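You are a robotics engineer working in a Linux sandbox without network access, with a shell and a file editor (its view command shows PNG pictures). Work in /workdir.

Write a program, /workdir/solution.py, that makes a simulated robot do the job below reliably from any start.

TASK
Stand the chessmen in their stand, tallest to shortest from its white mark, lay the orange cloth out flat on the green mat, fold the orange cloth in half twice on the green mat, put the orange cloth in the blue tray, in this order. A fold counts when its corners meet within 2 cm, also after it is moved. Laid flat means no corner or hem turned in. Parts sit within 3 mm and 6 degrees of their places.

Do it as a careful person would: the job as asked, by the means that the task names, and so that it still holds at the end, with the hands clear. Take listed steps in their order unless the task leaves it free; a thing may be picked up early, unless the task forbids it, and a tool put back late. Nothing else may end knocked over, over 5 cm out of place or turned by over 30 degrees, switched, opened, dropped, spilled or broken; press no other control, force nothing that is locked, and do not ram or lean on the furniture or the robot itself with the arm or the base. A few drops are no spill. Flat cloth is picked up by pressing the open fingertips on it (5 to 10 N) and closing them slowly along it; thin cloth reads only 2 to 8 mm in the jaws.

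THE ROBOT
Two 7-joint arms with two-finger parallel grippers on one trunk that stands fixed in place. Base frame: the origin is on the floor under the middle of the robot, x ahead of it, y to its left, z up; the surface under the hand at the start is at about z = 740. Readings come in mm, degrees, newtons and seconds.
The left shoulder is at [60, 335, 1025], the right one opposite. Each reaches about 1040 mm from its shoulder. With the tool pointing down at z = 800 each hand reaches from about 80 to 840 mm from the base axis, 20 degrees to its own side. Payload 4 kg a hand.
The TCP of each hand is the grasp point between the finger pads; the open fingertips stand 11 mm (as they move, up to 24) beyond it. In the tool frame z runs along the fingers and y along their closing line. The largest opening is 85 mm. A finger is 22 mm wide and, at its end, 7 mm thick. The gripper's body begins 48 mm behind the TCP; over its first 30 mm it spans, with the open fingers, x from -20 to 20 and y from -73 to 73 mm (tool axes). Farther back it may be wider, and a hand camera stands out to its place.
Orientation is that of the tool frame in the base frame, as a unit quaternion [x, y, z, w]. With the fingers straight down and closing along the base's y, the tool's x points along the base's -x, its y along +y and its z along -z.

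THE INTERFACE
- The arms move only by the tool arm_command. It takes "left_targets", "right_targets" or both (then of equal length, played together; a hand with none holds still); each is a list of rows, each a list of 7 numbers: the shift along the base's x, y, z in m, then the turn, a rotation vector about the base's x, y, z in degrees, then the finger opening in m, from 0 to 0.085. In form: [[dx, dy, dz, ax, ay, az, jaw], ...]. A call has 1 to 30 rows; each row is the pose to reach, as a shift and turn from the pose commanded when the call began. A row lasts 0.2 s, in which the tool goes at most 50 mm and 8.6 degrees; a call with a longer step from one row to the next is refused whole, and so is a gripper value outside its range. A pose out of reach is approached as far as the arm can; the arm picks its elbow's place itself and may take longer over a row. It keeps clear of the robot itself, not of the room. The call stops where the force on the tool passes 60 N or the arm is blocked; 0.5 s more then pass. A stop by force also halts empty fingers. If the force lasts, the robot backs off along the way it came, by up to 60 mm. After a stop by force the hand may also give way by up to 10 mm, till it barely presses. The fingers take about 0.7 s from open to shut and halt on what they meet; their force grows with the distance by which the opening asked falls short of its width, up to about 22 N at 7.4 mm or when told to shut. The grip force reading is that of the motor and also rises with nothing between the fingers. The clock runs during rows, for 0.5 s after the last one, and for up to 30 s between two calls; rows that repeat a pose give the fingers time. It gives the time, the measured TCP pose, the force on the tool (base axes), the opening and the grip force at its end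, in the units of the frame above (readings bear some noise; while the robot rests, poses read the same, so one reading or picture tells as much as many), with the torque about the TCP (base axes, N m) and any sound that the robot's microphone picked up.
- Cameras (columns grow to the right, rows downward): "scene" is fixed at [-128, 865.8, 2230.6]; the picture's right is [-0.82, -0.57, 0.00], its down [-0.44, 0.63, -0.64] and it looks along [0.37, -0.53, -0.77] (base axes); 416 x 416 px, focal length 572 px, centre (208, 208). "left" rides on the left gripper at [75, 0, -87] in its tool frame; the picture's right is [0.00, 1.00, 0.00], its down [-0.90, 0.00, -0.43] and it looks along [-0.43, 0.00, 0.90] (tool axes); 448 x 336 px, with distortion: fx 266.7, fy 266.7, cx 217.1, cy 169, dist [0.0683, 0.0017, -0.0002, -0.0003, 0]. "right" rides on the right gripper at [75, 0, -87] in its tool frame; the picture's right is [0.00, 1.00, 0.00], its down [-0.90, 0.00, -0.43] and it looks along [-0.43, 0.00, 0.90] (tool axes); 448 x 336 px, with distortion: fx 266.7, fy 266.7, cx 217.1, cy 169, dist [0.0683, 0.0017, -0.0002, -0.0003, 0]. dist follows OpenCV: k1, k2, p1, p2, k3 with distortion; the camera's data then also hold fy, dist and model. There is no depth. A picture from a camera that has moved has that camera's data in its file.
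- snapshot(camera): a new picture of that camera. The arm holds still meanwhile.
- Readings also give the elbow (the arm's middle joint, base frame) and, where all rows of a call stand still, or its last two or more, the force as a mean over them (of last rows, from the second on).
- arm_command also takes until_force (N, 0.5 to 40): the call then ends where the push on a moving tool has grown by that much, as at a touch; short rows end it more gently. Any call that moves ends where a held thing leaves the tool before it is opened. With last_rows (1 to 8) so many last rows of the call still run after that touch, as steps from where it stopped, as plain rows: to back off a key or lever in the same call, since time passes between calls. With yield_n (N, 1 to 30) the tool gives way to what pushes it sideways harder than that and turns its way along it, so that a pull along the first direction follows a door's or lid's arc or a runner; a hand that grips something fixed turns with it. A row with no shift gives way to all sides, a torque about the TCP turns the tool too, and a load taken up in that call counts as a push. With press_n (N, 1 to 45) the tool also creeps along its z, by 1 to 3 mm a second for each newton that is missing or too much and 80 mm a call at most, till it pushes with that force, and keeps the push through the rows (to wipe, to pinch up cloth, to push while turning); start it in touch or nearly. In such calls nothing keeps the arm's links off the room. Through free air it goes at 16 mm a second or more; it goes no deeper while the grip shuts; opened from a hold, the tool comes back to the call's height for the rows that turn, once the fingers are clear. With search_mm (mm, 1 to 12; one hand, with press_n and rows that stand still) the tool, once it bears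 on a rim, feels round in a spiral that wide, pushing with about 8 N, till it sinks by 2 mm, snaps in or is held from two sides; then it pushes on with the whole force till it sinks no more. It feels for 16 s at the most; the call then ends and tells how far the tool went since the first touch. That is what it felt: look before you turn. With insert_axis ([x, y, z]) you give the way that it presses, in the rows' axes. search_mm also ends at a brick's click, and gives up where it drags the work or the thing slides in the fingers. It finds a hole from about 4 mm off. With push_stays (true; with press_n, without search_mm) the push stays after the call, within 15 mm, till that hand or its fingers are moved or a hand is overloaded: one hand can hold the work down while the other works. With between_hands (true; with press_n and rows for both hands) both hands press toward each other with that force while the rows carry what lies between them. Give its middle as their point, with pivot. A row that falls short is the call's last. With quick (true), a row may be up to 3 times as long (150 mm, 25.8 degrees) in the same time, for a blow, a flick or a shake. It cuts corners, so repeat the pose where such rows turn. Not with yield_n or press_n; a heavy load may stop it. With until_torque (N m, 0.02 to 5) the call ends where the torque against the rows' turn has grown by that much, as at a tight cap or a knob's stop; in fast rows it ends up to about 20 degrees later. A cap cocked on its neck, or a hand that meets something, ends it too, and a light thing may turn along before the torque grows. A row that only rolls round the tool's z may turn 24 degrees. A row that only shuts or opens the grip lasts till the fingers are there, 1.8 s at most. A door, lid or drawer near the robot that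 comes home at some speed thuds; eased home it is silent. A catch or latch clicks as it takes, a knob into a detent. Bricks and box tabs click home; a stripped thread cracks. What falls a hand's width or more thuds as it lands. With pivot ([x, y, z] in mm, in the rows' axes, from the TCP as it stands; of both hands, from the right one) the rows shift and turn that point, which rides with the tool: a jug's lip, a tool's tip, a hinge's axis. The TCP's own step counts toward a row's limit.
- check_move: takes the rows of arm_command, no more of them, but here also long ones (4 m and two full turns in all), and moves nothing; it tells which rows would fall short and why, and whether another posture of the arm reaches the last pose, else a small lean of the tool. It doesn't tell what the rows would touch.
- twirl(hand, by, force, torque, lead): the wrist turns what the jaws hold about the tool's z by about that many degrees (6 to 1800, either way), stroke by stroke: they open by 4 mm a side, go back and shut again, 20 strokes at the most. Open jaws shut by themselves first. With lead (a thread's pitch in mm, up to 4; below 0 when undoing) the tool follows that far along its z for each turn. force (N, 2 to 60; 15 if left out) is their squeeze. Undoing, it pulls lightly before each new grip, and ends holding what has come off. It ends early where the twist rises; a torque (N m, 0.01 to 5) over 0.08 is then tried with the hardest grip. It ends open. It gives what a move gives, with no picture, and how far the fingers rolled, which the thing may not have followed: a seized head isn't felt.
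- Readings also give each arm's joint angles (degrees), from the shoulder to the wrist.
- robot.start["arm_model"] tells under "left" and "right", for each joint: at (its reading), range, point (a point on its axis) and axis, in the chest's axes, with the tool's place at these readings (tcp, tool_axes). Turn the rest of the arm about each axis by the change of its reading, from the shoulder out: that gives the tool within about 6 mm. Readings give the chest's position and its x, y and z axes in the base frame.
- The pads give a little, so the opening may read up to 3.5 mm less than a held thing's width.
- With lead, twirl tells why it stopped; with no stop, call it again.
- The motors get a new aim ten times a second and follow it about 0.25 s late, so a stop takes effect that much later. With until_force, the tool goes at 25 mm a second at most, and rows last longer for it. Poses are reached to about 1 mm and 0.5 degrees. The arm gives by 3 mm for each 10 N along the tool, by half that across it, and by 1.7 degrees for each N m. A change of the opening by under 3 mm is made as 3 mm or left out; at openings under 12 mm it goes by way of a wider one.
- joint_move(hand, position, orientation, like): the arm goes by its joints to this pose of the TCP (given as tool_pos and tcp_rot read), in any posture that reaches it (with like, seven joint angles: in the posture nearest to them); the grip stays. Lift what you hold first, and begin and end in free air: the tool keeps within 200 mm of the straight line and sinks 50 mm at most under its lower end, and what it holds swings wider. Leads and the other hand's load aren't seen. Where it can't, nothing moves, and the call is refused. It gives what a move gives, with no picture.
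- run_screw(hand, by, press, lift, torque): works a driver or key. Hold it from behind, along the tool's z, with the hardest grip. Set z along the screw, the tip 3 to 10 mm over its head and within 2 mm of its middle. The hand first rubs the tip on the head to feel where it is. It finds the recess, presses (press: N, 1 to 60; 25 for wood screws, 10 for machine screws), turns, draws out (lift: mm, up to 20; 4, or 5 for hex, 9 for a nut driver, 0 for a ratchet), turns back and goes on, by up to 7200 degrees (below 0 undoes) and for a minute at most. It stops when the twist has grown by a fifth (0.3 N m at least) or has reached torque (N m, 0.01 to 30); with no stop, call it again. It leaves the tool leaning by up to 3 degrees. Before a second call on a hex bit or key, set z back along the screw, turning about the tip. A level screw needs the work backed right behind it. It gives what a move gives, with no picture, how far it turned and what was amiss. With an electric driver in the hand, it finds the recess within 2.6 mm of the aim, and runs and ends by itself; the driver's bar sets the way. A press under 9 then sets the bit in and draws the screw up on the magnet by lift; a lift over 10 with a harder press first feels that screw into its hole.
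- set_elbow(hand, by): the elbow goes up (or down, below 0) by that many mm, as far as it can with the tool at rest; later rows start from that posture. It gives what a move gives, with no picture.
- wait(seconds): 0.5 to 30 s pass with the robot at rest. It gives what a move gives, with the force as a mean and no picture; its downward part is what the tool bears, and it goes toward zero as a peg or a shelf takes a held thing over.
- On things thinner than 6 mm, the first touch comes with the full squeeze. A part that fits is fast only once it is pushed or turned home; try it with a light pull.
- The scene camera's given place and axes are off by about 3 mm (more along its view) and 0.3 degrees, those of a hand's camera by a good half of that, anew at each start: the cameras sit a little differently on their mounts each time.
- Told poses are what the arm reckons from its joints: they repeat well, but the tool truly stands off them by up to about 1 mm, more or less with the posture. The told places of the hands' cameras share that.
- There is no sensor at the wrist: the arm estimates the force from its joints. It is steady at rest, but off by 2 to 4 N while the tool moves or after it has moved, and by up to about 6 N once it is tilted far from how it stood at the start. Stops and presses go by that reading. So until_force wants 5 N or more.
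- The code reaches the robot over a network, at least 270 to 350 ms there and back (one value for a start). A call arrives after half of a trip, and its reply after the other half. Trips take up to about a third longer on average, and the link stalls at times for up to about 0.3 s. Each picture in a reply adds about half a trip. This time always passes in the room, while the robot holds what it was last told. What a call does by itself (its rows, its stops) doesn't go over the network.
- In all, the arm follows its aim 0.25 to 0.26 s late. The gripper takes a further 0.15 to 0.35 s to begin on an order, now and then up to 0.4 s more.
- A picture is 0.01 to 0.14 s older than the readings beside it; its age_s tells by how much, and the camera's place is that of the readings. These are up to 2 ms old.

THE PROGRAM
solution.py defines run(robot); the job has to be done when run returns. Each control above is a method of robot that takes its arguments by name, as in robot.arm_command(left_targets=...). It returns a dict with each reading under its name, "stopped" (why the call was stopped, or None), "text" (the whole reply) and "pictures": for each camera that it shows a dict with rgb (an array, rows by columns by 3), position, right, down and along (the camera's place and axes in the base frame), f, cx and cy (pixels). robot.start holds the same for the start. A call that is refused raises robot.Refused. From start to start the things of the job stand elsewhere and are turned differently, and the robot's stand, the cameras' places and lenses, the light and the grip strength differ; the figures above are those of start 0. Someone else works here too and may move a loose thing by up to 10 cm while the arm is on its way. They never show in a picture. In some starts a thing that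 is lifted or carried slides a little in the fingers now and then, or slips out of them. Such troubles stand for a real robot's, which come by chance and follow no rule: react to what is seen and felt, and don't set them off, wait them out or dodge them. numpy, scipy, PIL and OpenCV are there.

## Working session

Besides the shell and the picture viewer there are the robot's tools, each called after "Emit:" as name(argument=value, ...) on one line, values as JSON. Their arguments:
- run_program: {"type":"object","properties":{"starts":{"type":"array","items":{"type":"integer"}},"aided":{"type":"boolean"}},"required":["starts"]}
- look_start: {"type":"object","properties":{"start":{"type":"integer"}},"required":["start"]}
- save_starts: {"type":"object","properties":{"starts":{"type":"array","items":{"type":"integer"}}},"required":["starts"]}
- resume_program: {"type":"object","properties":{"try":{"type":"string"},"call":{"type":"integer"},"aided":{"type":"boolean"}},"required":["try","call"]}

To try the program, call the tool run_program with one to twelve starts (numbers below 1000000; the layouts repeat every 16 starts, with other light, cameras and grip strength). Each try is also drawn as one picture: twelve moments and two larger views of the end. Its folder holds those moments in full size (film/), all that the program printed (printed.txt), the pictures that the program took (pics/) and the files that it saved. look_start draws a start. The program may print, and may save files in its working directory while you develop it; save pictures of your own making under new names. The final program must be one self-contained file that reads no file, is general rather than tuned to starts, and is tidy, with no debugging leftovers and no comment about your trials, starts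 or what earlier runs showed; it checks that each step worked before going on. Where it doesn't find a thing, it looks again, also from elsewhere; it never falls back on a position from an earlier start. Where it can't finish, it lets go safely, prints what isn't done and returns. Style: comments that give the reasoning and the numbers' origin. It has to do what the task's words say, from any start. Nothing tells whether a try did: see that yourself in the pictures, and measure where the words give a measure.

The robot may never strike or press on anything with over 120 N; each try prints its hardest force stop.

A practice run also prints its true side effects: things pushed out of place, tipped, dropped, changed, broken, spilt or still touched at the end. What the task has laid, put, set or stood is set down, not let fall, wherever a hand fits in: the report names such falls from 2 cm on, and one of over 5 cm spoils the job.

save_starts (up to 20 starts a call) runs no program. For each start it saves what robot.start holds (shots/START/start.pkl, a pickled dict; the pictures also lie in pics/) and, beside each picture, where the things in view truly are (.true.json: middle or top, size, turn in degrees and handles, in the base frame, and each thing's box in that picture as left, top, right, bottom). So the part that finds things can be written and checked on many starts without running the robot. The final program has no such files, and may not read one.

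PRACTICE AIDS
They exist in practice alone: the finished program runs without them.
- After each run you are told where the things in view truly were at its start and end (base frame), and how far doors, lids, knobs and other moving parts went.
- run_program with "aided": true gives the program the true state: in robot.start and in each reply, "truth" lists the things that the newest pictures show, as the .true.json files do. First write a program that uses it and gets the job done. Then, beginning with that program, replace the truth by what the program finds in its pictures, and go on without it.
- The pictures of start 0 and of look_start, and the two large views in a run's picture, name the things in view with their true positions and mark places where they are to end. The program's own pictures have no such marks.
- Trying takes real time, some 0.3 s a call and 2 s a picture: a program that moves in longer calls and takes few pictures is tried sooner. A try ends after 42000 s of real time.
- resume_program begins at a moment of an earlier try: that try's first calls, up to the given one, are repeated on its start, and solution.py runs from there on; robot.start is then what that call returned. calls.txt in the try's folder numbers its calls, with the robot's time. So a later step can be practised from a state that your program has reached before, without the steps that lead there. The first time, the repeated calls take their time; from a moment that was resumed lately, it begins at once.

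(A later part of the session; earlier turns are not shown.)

```bash
cd /workdir && cat dev/parts/10_motion.py dev/parts/run.py dev/parts/r4.py dev/parts/dbg2.py dev/mk.sh dev/f2.sh
```

```text
import math

import cv2
import numpy as np
from scipy import ndimage, optimize
from scipy.spatial.transform import Rotation

HANDS = ("left", "right")
SIDE = {"left": 1, "right": -1}             # sign of y on a hand's own side
OTHER = {"left": "right", "right": "left"}

# ---- The robot, from its description (mm, degrees, newtons)
SHOULDER = {"left": np.array([60.0, 335.0, 1025.0]), "right": np.array([60.0, -335.0, 1025.0])}
UPPER_ARM, FOREARM, WRIST_TO_TCP = 420.0, 315.0, 310.0      # lengths in the arm model
NEAREST, REACH = 258.0, 726.0               # shoulder to wrist, a little short of the elbow's two ends
CAMERA_AT = np.array([75.0, 0.0, -87.0])    # a hand's camera in its tool frame
CAMERA_AXES = np.array([[0.0, 1.0, 0.0], [-0.903, 0.0, -0.43], [-0.43, 0.0, 0.903]]).T    # its right, down, along
DOWN = np.diag([-1.0, 1.0, -1.0])           # fingers down, camera toward the robot: yaw 0
OPEN = 85.0
TABLE = 740.0
WORK_AREA = ((200.0, -640.0), (960.0, 620.0))               # what the hands reach of the table


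class GiveUp(Exception):
    """A step can't be finished; the text says what isn't done."""


def unit(v):
    v = np.asarray(v, float)
    return v / max(np.linalg.norm(v), 1e-9)


def norm(v):
    return float(np.linalg.norm(v))


def heading(v):
    return math.degrees(math.atan2(v[1], v[0]))


def toward(degrees):
    return np.array([math.cos(math.radians(degrees)), math.sin(math.radians(degrees))])


def across(v):
    """v turned a quarter to the left."""
    return np.array([-v[1], v[0]])


def wrap(degrees, period=360.0):
    return (degrees + period / 2) % period - period / 2


def tip_length(jaw):
    """How far the fingertips stand beyond the TCP: they swing on an arc from 11 mm (open) to 24."""
    return 24.0 - 60.0 + math.sqrt(60.0 ** 2 - (jaw / 2 - 5.0) ** 2)


class Pose:
    """A hand's place, yaw (not wrapped), lean (the way the wrist leans, in degrees) and opening."""

    def __init__(self, p, yaw, lean=(0.0, 0.0), jaw=OPEN):
        self.p, self.yaw = np.array(p, float), float(yaw)
        self.lean, self.jaw = np.array(lean, float), float(jaw)

    def but(self, p=None, yaw=None, lean=None, jaw=None, by=(0.0, 0.0, 0.0)):
        return Pose((self.p if p is None else np.array(p, float)) + by, self.yaw if yaw is None else yaw,
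                    self.lean if lean is None else lean, self.jaw if jaw is None else jaw)

    @property
    def axes(self):
        tip = Rotation.from_rotvec([-self.lean[1], self.lean[0], 0.0], degrees=True)
        return (tip * Rotation.from_euler("z", self.yaw, degrees=True)).as_matrix() @ DOWN

    @property
    def wrist(self):
        return self.p - self.axes[:, 2] * WRIST_TO_TCP

    @property
    def tips(self):
        """The point between the fingertips, at the height of their lowest edge (a finger is 22 mm wide)."""
        axes = self.axes
        drop = 11.0 * abs(axes[2, 0]) + self.jaw / 2 * abs(axes[2, 1])
        return self.p + axes[:, 2] * tip_length(self.jaw) - [0.0, 0.0, drop]

    def with_tips(self, xy, z):
        return self.but(by=np.array([xy[0], xy[1], z]) - self.tips)


def yaw_range(hand, xy):
    """The last joint is at its end when the camera points back along the forearm: keep 12 degrees off that.
    The elbow stands outward, which turns the forearm inward by 10 degrees or more."""
    forearm = heading(np.asarray(xy[:2]) - SHOULDER[hand][:2]) - 10.0 * SIDE[hand]
    return (forearm + 12.0, forearm + 320.0) if hand == "left" else (forearm - 320.0, forearm - 12.0)


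def yaws_closing_along(hand, xy, line):
    """The one or two yaws within the last joint's range at which the fingers close along that line."""
    low, high = yaw_range(hand, xy)
    first = low + (heading(line) - 90.0 - low) % 180.0
    return [yaw for yaw in (first, first + 180.0) if yaw <= high]


def strain(hand, pose):
    """Above 0 where a pose is out of reach (mm), or bends the wrist too far back (5 to the degree)."""
    arm = pose.wrist - SHOULDER[hand]
    length = norm(arm)
    cosine = (length ** 2 + FOREARM ** 2 - UPPER_ARM ** 2) / (2 * length * FOREARM)
    # The forearm lies below the line to the wrist by up to that angle; by half of it with the elbow outward.
    rise = math.asin(arm[2] / length) - 0.5 * math.acos(np.clip(cosine, -1.0, 1.0))
    forearm = np.append(unit(arm[:2]) * math.cos(rise), math.sin(rise))
    bend = math.degrees(math.acos(np.clip(forearm @ pose.axes[:, 2], -1.0, 1.0)))
    return max(length - REACH, NEAREST - length, 5.0 * (bend - 110.0))


def in_reach(hand, pose, line=None, most=60):
    """The pose, leaned toward the shoulder (or away, if too near) as the reach needs; the fingertips keep their place.
    With a line, it leans only along that."""
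    way = unit((SHOULDER[hand] - pose.p)[:2]) * (1.0 if norm(pose.wrist - SHOULDER[hand]) > NEAREST else -1.0)
    if line is not None:
        way = line if line @ way > 0 else -line
    tips, tried = pose.tips, []
    for angle in range(0, most + 1):
        leaned = pose.but(lean=pose.lean + way * angle).with_tips(tips[:2], tips[2])
        if strain(hand, leaned) <= 0:
            return leaned
        tried.append(leaned)
    return min(tried, key=lambda leaned: strain(hand, leaned))


class Arms:
    """Moves the hands along waypoints and keeps the newest readings."""

    def __init__(self, robot):
        self.robot = robot
        self.read = dict(robot.start)
        self.jaw = {hand: OPEN if self.width(hand) > 80 else self.width(hand) for hand in HANDS}

    def note(self, reply):
        self.read.update(reply)
        return reply["stopped"]

    def width(self, hand):
        return self.read[hand + "_width"]

    def force(self, hand):
        return np.array(self.read[hand + "_wrist_force"])

    def pose(self, hand):
        axes = Rotation.from_quat(self.read[hand + "_tcp_rot"]).as_matrix()
        up = -axes[:, 2]
        lean = unit(up[:2]) * math.degrees(math.acos(np.clip(up[2], -1.0, 1.0)))
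        level = Pose((0, 0, 0), 0.0, lean).axes.T @ axes
        yaw = -heading(level[:2, 0])
        # The last joint reads 180 where the camera points back along the forearm: that unwraps the yaw.
        forearm = heading(np.array(self.read[hand + "_tool_pos"]) - self.read[hand + "_elbow"])
        rough = forearm + SIDE[hand] * (180.0 - self.read[hand + "_joint angles"][6])
        return Pose(self.read[hand + "_tool_pos"], rough + wrap(yaw - rough), lean, self.jaw[hand])

    def spaced(self, ways, step, turn):
        """{hand: [poses]} from where the hands are through those waypoints, at most step mm and turn degrees apart."""
        poses = {hand: [self.pose(hand)] for hand in ways}
        for goals in zip(*ways.values()):
            pairs = [(poses[hand][-1], goal) for hand, goal in zip(ways, goals)]
            count = max(math.ceil(max(norm(b.p - a.p) / step, 1e-6,
                                      math.hypot(b.yaw - a.yaw, norm(b.lean - a.lean)) / turn)) for a, b in pairs)
            for hand, (a, b) in zip(ways, pairs):
                poses[hand] += [Pose(a.p + (b.p - a.p) * f, a.yaw + (b.yaw - a.yaw) * f,
                                     a.lean + (b.lean - a.lean) * f, b.jaw) for f in np.arange(1, count + 1) / count]
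        return poses

    def follow(self, ways, step=45.0, rest=0, **options):
        """Plays {hand: [waypoints]} together, and rests for some rows. Gives why it was stopped, or None."""
        poses = self.spaced({hand: way + way[-1:] * rest for hand, way in ways.items()}, step, 7.5)
        # 22 rows turn by less than half a turn, so that a row's rotation vector is never ambiguous.
        for first in range(1, len(next(iter(poses.values()))), 22):
            # A hand that has fallen short in the call before gets extra rows.
            stopped = self.play(self.spaced({hand: way[first:first + 22] for hand, way in poses.items()}, 49.0, 8.0),
                                **options)
            if stopped:
                return stopped
        return None

    def play(self, ways, **options):
        """One call, a row to each pose after the first, which stands for the pose that is commanded now."""
        return self.command({hand: [[*pose.p - way[0].p,
                                     *Rotation.from_matrix(pose.axes @ way[0].axes.T).as_rotvec(degrees=True), pose.jaw]
                                    for pose in way[1:]] for hand, way in ways.items()}, **options)

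    def move(self, hand, *way, **options):
        return self.follow({hand: list(way)}, **options)

    def shift(self, steps, **options):
        """Plain rows {hand: [(dx, dy, dz, opening)]} in mm from the commanded pose, which keeps a push up."""
        return self.command({hand: [[x, y, z, 0.0, 0.0, 0.0, jaw] for x, y, z, jaw in way]
                             for hand, way in steps.items()}, **options)

    def command(self, rows, **options):
        """Sends {hand: rows in mm and degrees}. A refusal counts as a stop."""
        targets = {hand + "_targets": (np.array(way) / (1000, 1000, 1000, 1, 1, 1, 1000)).tolist()
                   for hand, way in rows.items()}
        try:
            reply = self.robot.arm_command(**targets, **options)
        except self.robot.Refused as error:
            LOG("REFUSED", error)
            return str(error)
        self.jaw.update({hand: way[-1][-1] for hand, way in rows.items()})
        return self.note(reply)
def run(robot):
    at=Station(robot)
    at.get_bearings()
    chess=Chess(at)
    try: chess.run(); print('chess',at.read['clock'])
    except GiveUp as e: print(e)
    w=ClothWork(at,chess.obstacles())
    class Stop(Exception): pass
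    old=w.scan
    def scan(*a):
        m=old(*a)
        if at.read['clock']>LIMIT: raise Stop
        return m
    w.scan=scan
    f=Folding(w)
    try:
        for _ in range(4):
            flat=Spreading(w).run(); print('flat',at.read['clock']); LOG('FLAT')
            try:
                f.pack(f.twice(f.once(flat))); print('DONE',at.read['clock']); break
            except LookAgain as why:
                print(why,at.read['clock']); LOG('FOLD FAILED',why); w.put_down()
                if ONCE: break
    except Stop: print('time')
    at.go_home(*HANDS)
LIMIT,ONCE=1200,True
Folding.GAP=30.0
def run(robot):
    at,w=setup(robot); f=Folding(w)
    half=f.look_at(Frame(at.mat.out((-40.0,-7.0)),0.0)); TT(w,'HALF','right')
    try: f.pack(f.twice(half)); print('DONE')
    except LookAgain as why: print(why); LOG('FAILED',why)
Folding.GAP=30.0

import re,pickle
np.set_printoptions(precision=1,suppress=True,linewidth=250)
LOGF=open('log.txt','w')
def fmt(v):
    if isinstance(v,(float,np.floating)): return '%.2f'%v
    if isinstance(v,(list,tuple)): return '['+' '.join(fmt(x) for x in v)+']'
    return re.sub(r'\s+',' ',str(v)).replace('[ ','[')
def LOG(*a): print(*[fmt(x) for x in a],file=LOGF,flush=True)
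def NOTES(r):
    for l in r['text'].split('\n'):
        if not l.startswith(('left_','right_','chest','clock','taken')) and 'joints allow' not in l and 'as much as was asked' not in l: LOG('    >',l[:200])
def TRUE(a,tag,name,*v):
    r=a.read; h='left'
    t=[(np.array(x['centre']),x['tilt'] if 'brass' in x['name'] else x['yaw']) for x in r.get('truth',[]) if ('brass' in x['name'] and name in x['name']) or 'stand' in x['name']]
    LOG(tag,name,'t%.0f'%r['clock'],np.array(r[h+'_tool_pos']),'w%s'%r[h+'_width'],*v,'|',t)
    NOTES(r)
def TCLOTH(a):
    t=[x for x in a.read.get('truth',[]) if 'cloth' in x['name']]
    return t[0] if t else None
def STATE(w,tag,*hands):
    r=w.at.read; c=TCLOTH(w.at)
    LOG('  ',tag,'t%.0f'%r['clock'],*[x for h in hands for x in (h[0],np.array(r[h+'_tool_pos']).round().astype(int),'y%.0f l%.0f'%(w.at.pose(h).yaw,norm(w.at.pose(h).lean)),'F',np.array(r[h+'_wrist_force']),'w%s'%r[h+'_width'])])
    NOTES(r)
NMAP=[0]
def MAP(w,m,tag,pictures=None):
    c=TCLOTH(w.at); cs=m.corners(); NMAP[0]+=1
    a=np.ascontiguousarray(m.rgb.copy())
    px=lambda p:tuple(int(round(v)) for v in (np.array(p[:2])-m.grid.low)[::-1])
    for k in cs:
        if k.score>0.3:
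            for h in k.hems: cv2.line(a,px(k.tip),px(k.tip+h*22),(0,255,0) if k.free else (0,255,255),1)
            cv2.putText(a,'%.2f'%k.score,px(k.tip+[-4,4]),0,0.45,(255,255,255),1)
    T=np.array(c['own_corners']) if c else None
    for t in (T if c else []): cv2.circle(a,px(t),4,(255,0,255),1)
    cv2.putText(a,'%d %s t%.0f o%.2f'%(NMAP[0],tag,w.at.read['clock'],m.openness),(3,a.shape[0]-6),0,0.5,(255,255,0),1)
    cv2.imwrite('map_%03d_%s.jpg'%(NMAP[0],tag),np.clip(a,0,255).astype(np.uint8)[...,::-1],[1,90])
    if pictures: pickle.dump(dict(pics=[dict(p.__dict__,rgb=np.float16(p.rgb),soft=None,brass=None,free=np.uint8(p.free)) for p in pictures],low=m.grid.low,shape=m.cloth.shape,truth=c,mat=w.at.mat.middle),open('map_%03d_%s.pkl'%(NMAP[0],tag),'wb'))
    LOG('MAP',NMAP[0],tag,'t%.0f'%w.at.read['clock'],'open',m.openness,[(k.tip.round().astype(int),k.score,'F' if k.free else '', ('e%.0f'%np.linalg.norm(T[:,:2]-k.tip,axis=1).min()) if c else '') for k in cs[:5]],'|',c and (T.round().astype(int),c['top_z'],c['lies_open']))
def TC(a,ref=None):
    c=TCLOTH(a)
    if not c: return None
    T=np.array(c['own_corners']); D=np.linalg.norm(T[:,None,:2]-T[None,:,:2],axis=-1)
    return (T.round().astype(int),"top",c["top_z"],"max",D.max(),"pairs",np.sort(D,1)[:,1].max())+(((T-T[np.argmin(T[:,2])]).round().astype(int),) if D.max()<60 else ())
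def setup(robot):
    at=Station(robot); at.gains={h:np.array([1.15,1.2,1.25]) for h in HANDS}
    at.shoot('scene'); T=at.read['truth']
    get=lambda n,k:[t for t in T if n in t['name'] and k in t]
    mat=get('green mat','top')[0]['top'][:2]
    at.mat=Frame(mat,0.0); at.leaflet=Frame((mat[0]+178,mat[1]+300),0.0)
    pts=[leaflet_points(at.leaflet)]
    for t in get('stand','centre'):
        pts.append(Frame(t['centre'][:2],t['yaw']).out(np.moveaxis(np.mgrid[-130:131:10,-26:27:13,760:761],0,-1).reshape(-1,3)))
    for t in get('brass','centre'):
        pts.append(np.array([[t['centre'][0]+a,t['centre'][1]+b,z] for a in(-10,10) for b in(-10,10) for z in np.arange(760,2*t['centre'][2]-752,10)]))
    w=ClothWork(at,np.concatenate([p for p in pts if len(p)]))
    tr=get('tray','centre'); w.tray=Frame(tr[0]['centre'][:2],wrap(tr[0]['yaw'],90.0)) if tr else Frame((mat[0]-60,mat[1]-340),0.0)
    LOG('setup',mat,w.tray.middle,w.tray.turn,len(w.fixed))
    at.go_home('left')
    at.move('right',in_reach('right',Pose((mat[0]-80,mat[1]-120,1040),0,jaw=at.jaw['right'])))
    at.gains={h:white_balance([at.shoot('right')]) for h in HANDS}
    return at,w
def TT(w,tag,hand=None):
    at=w.at; hand=hand or min(HANDS,key=lambda h:at.pose(h).p[2])
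    at.shoot(hand); c=TCLOTH(at)
    if c is None: at.shoot('scene')
    LOG(tag,'c%d'%CALLS(at),at.width('left'),at.width('right'),TC(at))
def CALLS(at): return round(at.read['clock'])
#!/bin/bash
cd /workdir/dev/parts; cat [0-9][0-9]_*.py dbg2.py ${1:-run.py} > /workdir/solution.py; python3 -c "import ast;ast.parse(open('/workdir/solution.py').read())"
#!/bin/bash
cd /workdir; d=${1:-$(ls -d runs/* | tail -1)}; python3 dev/sm.py $d; grep -E "^(PINCHED [HC]|UP|DOWN c|  pinch|    >)" $d/log.txt | sed -E 's/ top .*//' | cut -c1-150
n=$(ls $d/pics/*_left.png | tail -1 | sed -E 's/.*\/([0-9]+)_left.*/\1/')
python3 dev/tile.py dev/v.png 4 0.75 $(for f in $d/pics/*_right.png; do k=$(basename $f | cut -c1-3); [ $((10#$k)) -gt $((10#$n)) ] && echo $f; done | head -6) $(ls $d/map_*.jpg | tail -n +2 | tail -2)
```

```bash
cd /workdir && cat dev/parts/20_camera.py dev/parts/25_room.py dev/parts/40_station.py
```

```text
# ---- Pictures

class Picture:
    """A hand camera's picture, white balanced, with the geometry that links its pixels to the base frame."""

    def __init__(self, shot, jaw, gains=(1.0, 1.0, 1.0)):
        self.rgb = np.asarray(shot["rgb"], np.float32) * np.float32(gains)
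        self.position = np.array(shot["position"], float)
        self.axes = np.array([shot["right"], shot["down"], shot["along"]], float).T
        self.focus = np.array([shot["f"], shot.get("fy", shot["f"])], float)
        self.centre = np.array([shot["cx"], shot["cy"]], float)
        self.dist = np.array(shot.get("dist", np.zeros(5)), float)
        self.free = self.past_fingers(jaw)
        self.soft = cv2.GaussianBlur(self.rgb, (0, 0), 0.7)        # takes the grain out of colour ratios
        glare = ramp((self.soft / np.float32(gains))[..., :2].min(axis=-1), 228, 245)
        self.brass = np.maximum(brass(self.soft), glare)            # only brass mirrors the lamp so brightly

    def past_fingers(self, jaw):
        """1 where the gripper doesn't hide the view. The outline is the finger's, its links' and the body's."""
        free = np.ones(self.rgb.shape[:2], np.uint8)
        tip, half = tip_length(jaw), jaw / 2
        for side in (-1, 1):
            finger = [(13, half - 2, tip + 3), (13, half + 11, tip + 3), (13, half - 2, tip - 40),
                      (15, half + 24, tip - 36)]
            links = [(15, half - 2, tip - 34), (21, half + 28, tip - 28), (21, 12, -55), (21, 75, -46), (21, 75, -55)]
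            for part in (finger, links):
                points = np.array([(sign * x, side * y, z) for x, y, z in part for sign in (-1, 1)])
                outline = self.project((points - CAMERA_AT) @ CAMERA_AXES)
                cv2.fillConvexPoly(free, cv2.convexHull(np.round(outline).astype(np.int32)), 0)
        free[[0, -1], :], free[:, [0, -1]] = 0, 0
        return free.astype(np.float32)

    def project(self, local):
        depth = np.maximum(local[..., 2], 1e-3)
        x, y = np.clip(local[..., 0] / depth, -2.0, 2.0), np.clip(local[..., 1] / depth, -2.0, 2.0)
        k1, k2, p1, p2, k3 = self.dist
        r2 = np.minimum(x * x + y * y, 1.5)         # the lens model holds only as far as the picture goes
        radial = 1.0 + r2 * (k1 + r2 * (k2 + r2 * k3))
        bent = np.stack([x * radial + 2 * p1 * x * y + p2 * (r2 + 2 * x * x),
                         y * radial + 2 * p2 * x * y + p1 * (r2 + 2 * y * y)], axis=-1)
        return np.where(local[..., 2:] > 1.0, bent * self.focus + self.centre, -1e4)

    def pixels(self, points):
        """Columns and rows of points (..., 3); far off the picture for those behind the camera."""
        return self.project((np.asarray(points, float) - self.position) @ self.axes)

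    def rays(self, pixels):
        lens = np.array([[self.focus[0], 0, self.centre[0]], [0, self.focus[1], self.centre[1]], [0, 0, 1]])
        flat = cv2.undistortPoints(np.asarray(pixels, float).reshape(-1, 1, 2), lens, self.dist).reshape(-1, 2)
        return (np.column_stack([flat, np.ones(len(flat))]) @ self.axes.T).reshape(np.shape(pixels)[:-1] + (3,))

    def sample(self, points, *images):
        """Images of this picture's size, read at points (rows, columns, 3); 0 off the picture."""
        at = self.pixels(points).astype(np.float32)
        return [cv2.remap(np.asarray(image, np.float32), at, None, cv2.INTER_LINEAR) for image in images]


def white_balance(shots):
    """Gains that turn the bare table, the commonest near-grey in wide views, to a grey of 130."""
    colours = np.concatenate([cv2.blur(np.asarray(shot["rgb"], np.float32), (5, 5))[:190:3, ::3].reshape(-1, 3)
                              for shot in shots]) + 1.0
    # The gripper and the floor are dark, and no colour cast is as green as the mat.
    colours = colours[(colours.min(axis=1) > 45) & (colours[:, 1] < 1.14 * colours[:, [0, 2]].max(axis=1))]
    tint = np.log(colours[:, [0, 2]] / colours[:, [1]])
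    counts, reds, blues = np.histogram2d(*tint.T, bins=40, range=[[-0.4, 0.4]] * 2)
    red, blue = np.unravel_index(np.argmax(ndimage.gaussian_filter(counts, 1.0)), counts.shape)
    grey = np.abs(tint - [reds[red] + 0.01, blues[blue] + 0.01]).max(axis=1) < 0.05
    return 130.0 / np.median(colours[grey], axis=0)


def ramp(value, low, high):
    return np.clip((value - low) / (high - low), 0.0, 1.0)


# How much a white balanced colour is that of a thing, from 0 to 1. Each ramp lies midway between the thing's
# own ratio and its neighbours'; the 12 added below keeps the grain of dark places out.

def brass(rgb):
    r, g, b = np.moveaxis(rgb, -1, 0)
    return ramp((np.minimum(r, g) - b) / (np.maximum(r, g) + 12), 0.13, 0.33)


def walnut(rgb):
    r, g, b = np.moveaxis(rgb, -1, 0)
    return ramp((r - g) / (r + 12), 0.04, 0.14) * (1 - ramp(r, 125, 160)) * (1 - ramp((g - b) / (r + 12), 0.22, 0.32))


def green(rgb):
    r, g, b = np.moveaxis(rgb, -1, 0)
    return ramp((g - np.maximum(r, b)) / (g + 12), 0.08, 0.2) * (1 - ramp(r, 90, 110))


def blue(rgb):
    r, g, b = np.moveaxis(rgb, -1, 0)
    return ramp((b - np.maximum(r, g)) / (b + 12), 0.12, 0.26)


def orange(rgb):
    r, g, b = np.moveaxis(rgb, -1, 0)
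    return ramp((r - g) / (r + 12), 0.27, 0.4) * ramp((r - b) / (r + 12), 0.45, 0.6)


class Grid:
    """A map of the table seen from above; its rows go along x and its columns along y."""

    def __init__(self, low, high, step):
        self.low, self.step = np.array(low, float), float(step)
        self.xy = np.moveaxis(np.mgrid[low[0]:high[0]:step, low[1]:high[1]:step], 0, -1).astype(float)

    def at(self, z):
        return np.concatenate([self.xy, np.full(self.xy.shape[:2] + (1,), float(z))], axis=-1)

    def place(self, cells):
        return self.low + np.asarray(cells, float) * self.step

    def mean(self, pictures, colour, z):
        """That colour's share at the height z, over the pictures that see each place."""
        total, seen = 0.0, 1e-3
        for picture in pictures:
            share, free = picture.sample(self.at(z), colour(picture.soft), picture.free)
            total, seen = total + share * free, seen + free
        return np.float32(total / seen)


def climb(score, start, steps, halvings=3):
    """The values near start with the best score, and that score: steps along each, halved when none helps."""
    best, steps = np.array(start, float), np.array(steps, float)
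    top = score(best)
    for _ in range(halvings + 1):
        for _ in range(12):
            tried = [best + sign * step for step in np.diag(steps) for sign in (-1, 1)]
            scores = [score(values) for values in tried]
            if max(scores) <= top:
                break
            best, top = tried[int(np.argmax(scores))], max(scores)
        steps /= 2
    return best, top


class Frame:
    """A middle and a turn on the table."""

    def __init__(self, middle, turn):
        self.middle, self.turn = np.array(middle, float), float(turn)

    def out(self, local):
        """From the frame's axes to the base frame; a height stays as it is."""
        local, u = np.asarray(local, float), toward(self.turn)
        xy = self.middle + local[..., :1] * u + local[..., 1:2] * across(u)
        return np.concatenate([xy, local[..., 2:]], axis=-1)

    def within(self, xy):
        u = toward(self.turn)
        return (np.asarray(xy, float)[..., :2] - self.middle) @ np.array([u, across(u)]).T


def find_rectangle(share, grid, size, turns):
    """Where a map best shows a rectangle of that size with nothing alike around it, and how well (up to 1)."""
    half = math.ceil((norm(size) / 2 + 30) / grid.step)
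    offsets = np.moveaxis(np.mgrid[-half:half + 1, -half:half + 1], 0, -1) * grid.step
    best = (None, -1.0)
    for turn in turns:
        beyond = (np.abs(Frame((0, 0), turn).within(offsets)) - np.array(size) / 2).max(axis=-1)
        inner, outer = 1 - ramp(beyond, -4, 1), ramp(beyond, -1, 4) * (beyond < 16)
        match = cv2.filter2D(share, -1, np.float32(inner / inner.sum() - outer / outer.sum()),
                             borderType=cv2.BORDER_CONSTANT)
        cell = np.unravel_index(np.argmax(match), match.shape)
        if match[cell] > best[1]:
            best = (Frame(grid.place(cell), turn), float(match[cell]))
    return best


# ---- What else is on the table

MAT_SIZE, MAT_TOP = 356.0, TABLE + 4.0
LEAFLET_WIDTH, LEAFLET_HEIGHT, LEAFLET_SLOPE = 420.0, 265.0, 70.0


def paper(rgb):
    r, g, b = np.moveaxis(rgb, -1, 0)
    return ramp((r - b) / (r + 12), 0.025, 0.055) * ramp(b, 100, 120)       # cream: warmer than the table


def find_flat(pictures, colour, z, size):
    """The frame of a square thing of that colour and size, its first axis within 45 degrees of x; or None."""
    grid = Grid(*WORK_AREA, 6.0)
    rough, match = find_rectangle(grid.mean(pictures, colour, z), grid, (size, size), np.arange(-45.0, 45.0, 3.0))
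    if match < 0.45:
        return None
    ways = np.repeat([toward(angle) for angle in (0, 90, 180, 270)], 20, axis=0)
    edges = ways * size / 2 + ways[:, ::-1] * np.tile(np.linspace(-0.42, 0.42, 20), 4)[:, None] * size
    sides = np.array([np.column_stack([edges + ways * gap, np.full(len(edges), z)]) for gap in (-3.0, 3.0)])
    shares = [colour(picture.soft) for picture in pictures]

    def contrast(values):
        read = [p.sample(Frame(values[:2], values[2]).out(sides), share, p.free) for p, share in zip(pictures, shares)]
        return sum(((share[0] - share[1]) * free.min(axis=0)).sum() for share, free in read)

    found, _ = climb(contrast, (*rough.middle, rough.turn), (4.0, 4.0, 1.6))
    return Frame(found[:2], found[2])


def largest(mask):
    labels, count = ndimage.label(mask)
    return labels == 1 + np.argmax(np.bincount(labels.ravel(), minlength=2)[1:])


def find_leaflet(pictures):
    """The middle of the leaflet's foot, with the first axis pointing away from the robot; or None.
    The foot is a line as long as the leaflet is wide, with paper behind it and none in front."""
    grid = Grid(*WORK_AREA, 4.0)
    sheet, best = grid.mean(pictures, paper, TABLE), (None, 0.15)
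    offsets = np.moveaxis(np.mgrid[-56:57, -56:57], 0, -1) * grid.step
    for turn in range(-30, 31, 2):
        ahead, along = np.moveaxis(Frame((0, 0), turn).within(offsets), -1, 0)
        behind, before = [(np.abs(ahead - middle) <= half) & (np.abs(along) < LEAFLET_WIDTH / 2)
                          for middle, half in ((10, 5), (-22, 25))]
        match = cv2.filter2D(sheet, -1, np.float32(behind / behind.sum() - before / before.sum()),
                             borderType=cv2.BORDER_CONSTANT)
        cell = np.unravel_index(np.argmax(match), match.shape)
        if match[cell] > best[1]:
            best = (Frame(grid.place(cell), turn), match[cell])
    return best[0]


def leaflet_points(leaflet):
    if leaflet is None:
        return np.zeros((0, 3))
    rise, along = np.meshgrid(np.arange(0.0, LEAFLET_HEIGHT + 1, 13.0), np.linspace(-0.52, 0.52, 30) * LEAFLET_WIDTH)
    return leaflet.out(np.stack([rise / math.tan(math.radians(LEAFLET_SLOPE)), along, TABLE + rise], -1).reshape(-1, 3))


def clearance(pose, points):
    """The least gap between the hand and those points; below 0 where it would meet them."""
    if not len(points):
        return math.inf
    x, y, z = ((points - pose.p) @ pose.axes).T
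    back, half = tip_length(pose.jaw) - z, pose.jaw / 2
    # Half widths of the fingers, their links, the gripper's body and the wrist, going back from the fingertips.
    steps = (0.0, 25.0, 45.0, 60.0, 100.0, 130.0)
    gripper = np.array([np.abs(x) - np.interp(back, steps, (11, 11, 20, 20, 38, 50)),
                        np.abs(y) - np.interp(back, steps, (half + 8, half + 14, half + 32, half + 45, 73, 50)), -back])
    camera = np.array([np.abs(x - 60.0) - 40.0, np.abs(y) - 35.0, np.abs(z + 100.0) - 30.0])
    return min(float((np.linalg.norm(np.maximum(box, 0.0), axis=0) + np.minimum(box.max(axis=0), 0.0)).min())
               for box in (gripper, camera))


# ---- The robot at its table

class LookAgain(Exception):
    """Things aren't as they were last seen."""


class Station(Arms):
    """The arms with their cameras, and what stays put around them: the mat and the leaflet."""
    POSTURE = [-30.0, 28.0, -55.0, 95.0, 25.0, 72.0, 115.0]        # elbow outward and up; both arms read alike
    VIEWS = {"left": ((370, 300, 15), (580, 300, 15), (520, 150, 90), (520, 380, 90)),         # x, y, yaw
             "right": ((620, -300, -10), (560, -40, 0), (370, -60, 0), (370, -280, -10))}

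    def __init__(self, robot):
        super().__init__(robot)
        self.gains, self.mat, self.leaflet = {}, None, None

    def shoot(self, hand):
        reply = self.robot.snapshot(camera=hand)
        self.read["truth"] = reply.get("truth", [])  # DEBUG
        return reply["pictures"][hand]

    def look(self, hand):
        return Picture(self.shoot(hand), self.width(hand), self.gains[hand])

    def survey(self, hand, turn=0, views=None):
        """Wide views from over the hand's side of the table; each further turn takes them from other places."""
        shift = toward(100.0 * turn) * min(turn, 2) * 25.0
        shots = []
        for x, y, yaw in views or self.VIEWS[hand]:
            xy = np.array([x, y]) + shift
            pose = Pose((*xy, 1060.0), np.clip(yaw, *yaw_range(hand, xy)), jaw=self.jaw[hand])
            self.move(hand, in_reach(hand, pose))
            shots.append(self.shoot(hand))
        if hand not in self.gains:
            self.gains[hand] = white_balance(shots)
        return [Picture(shot, self.width(hand), self.gains[hand]) for shot in shots]

    def get_bearings(self):
        self.go_home(*HANDS)
        for turn in range(3):
            pictures = self.survey("right", turn)
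            self.go_home("right")
            pictures += self.survey("left", turn)
            self.mat, self.leaflet = find_flat(pictures, green, MAT_TOP, MAT_SIZE), find_leaflet(pictures)
            LOG("mat", self.mat and (self.mat.middle, self.mat.turn), "leaflet", self.leaflet and (self.leaflet.middle, self.leaflet.turn))
            if self.mat is not None:
                return
        raise GiveUp("the green mat isn't in view")

    def past_mat(self, xy):
        """How far beyond the mat's edge that is; below 0 on the mat."""
        return np.abs(self.mat.within(xy)).max(axis=-1) - MAT_SIZE / 2

    def ground(self, xy):
        return np.where(self.past_mat(xy) < 0, MAT_TOP, TABLE)

    def on_leaflet(self, xy):
        """Whether a place lies behind the leaflet's foot, where its printed chessmen would seem to be."""
        if self.leaflet is None:
            return False
        ahead, along = self.leaflet.within(xy)
        return ahead > -6.0 and abs(along) < LEAFLET_WIDTH / 2 + ahead

    def home(self, hand):
        return Pose((380.0, 420.0 * SIDE[hand], 1040.0), 50.0 * SIDE[hand], jaw=self.jaw[hand])

    def go_home(self, *hands):
        """Up and out of the way, in the posture that the yaw ranges count on."""
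        for hand in hands:
            now, home = self.pose(hand), self.home(hand)
            if norm(now.p - home.p) < 5.0 and abs(now.yaw - home.yaw) < 5.0:
                continue
            if now.p[2] < 950:
                self.move(hand, in_reach(hand, now.but(p=(*now.p[:2], 960.0))))
            try:
                self.note(self.robot.joint_move(hand=hand, position=list(home.p), like=self.POSTURE,
                                                orientation=list(Rotation.from_matrix(home.axes).as_quat())))
            except self.robot.Refused as error:
                LOG("joint_move refused", error)
                self.move(hand, home)
```

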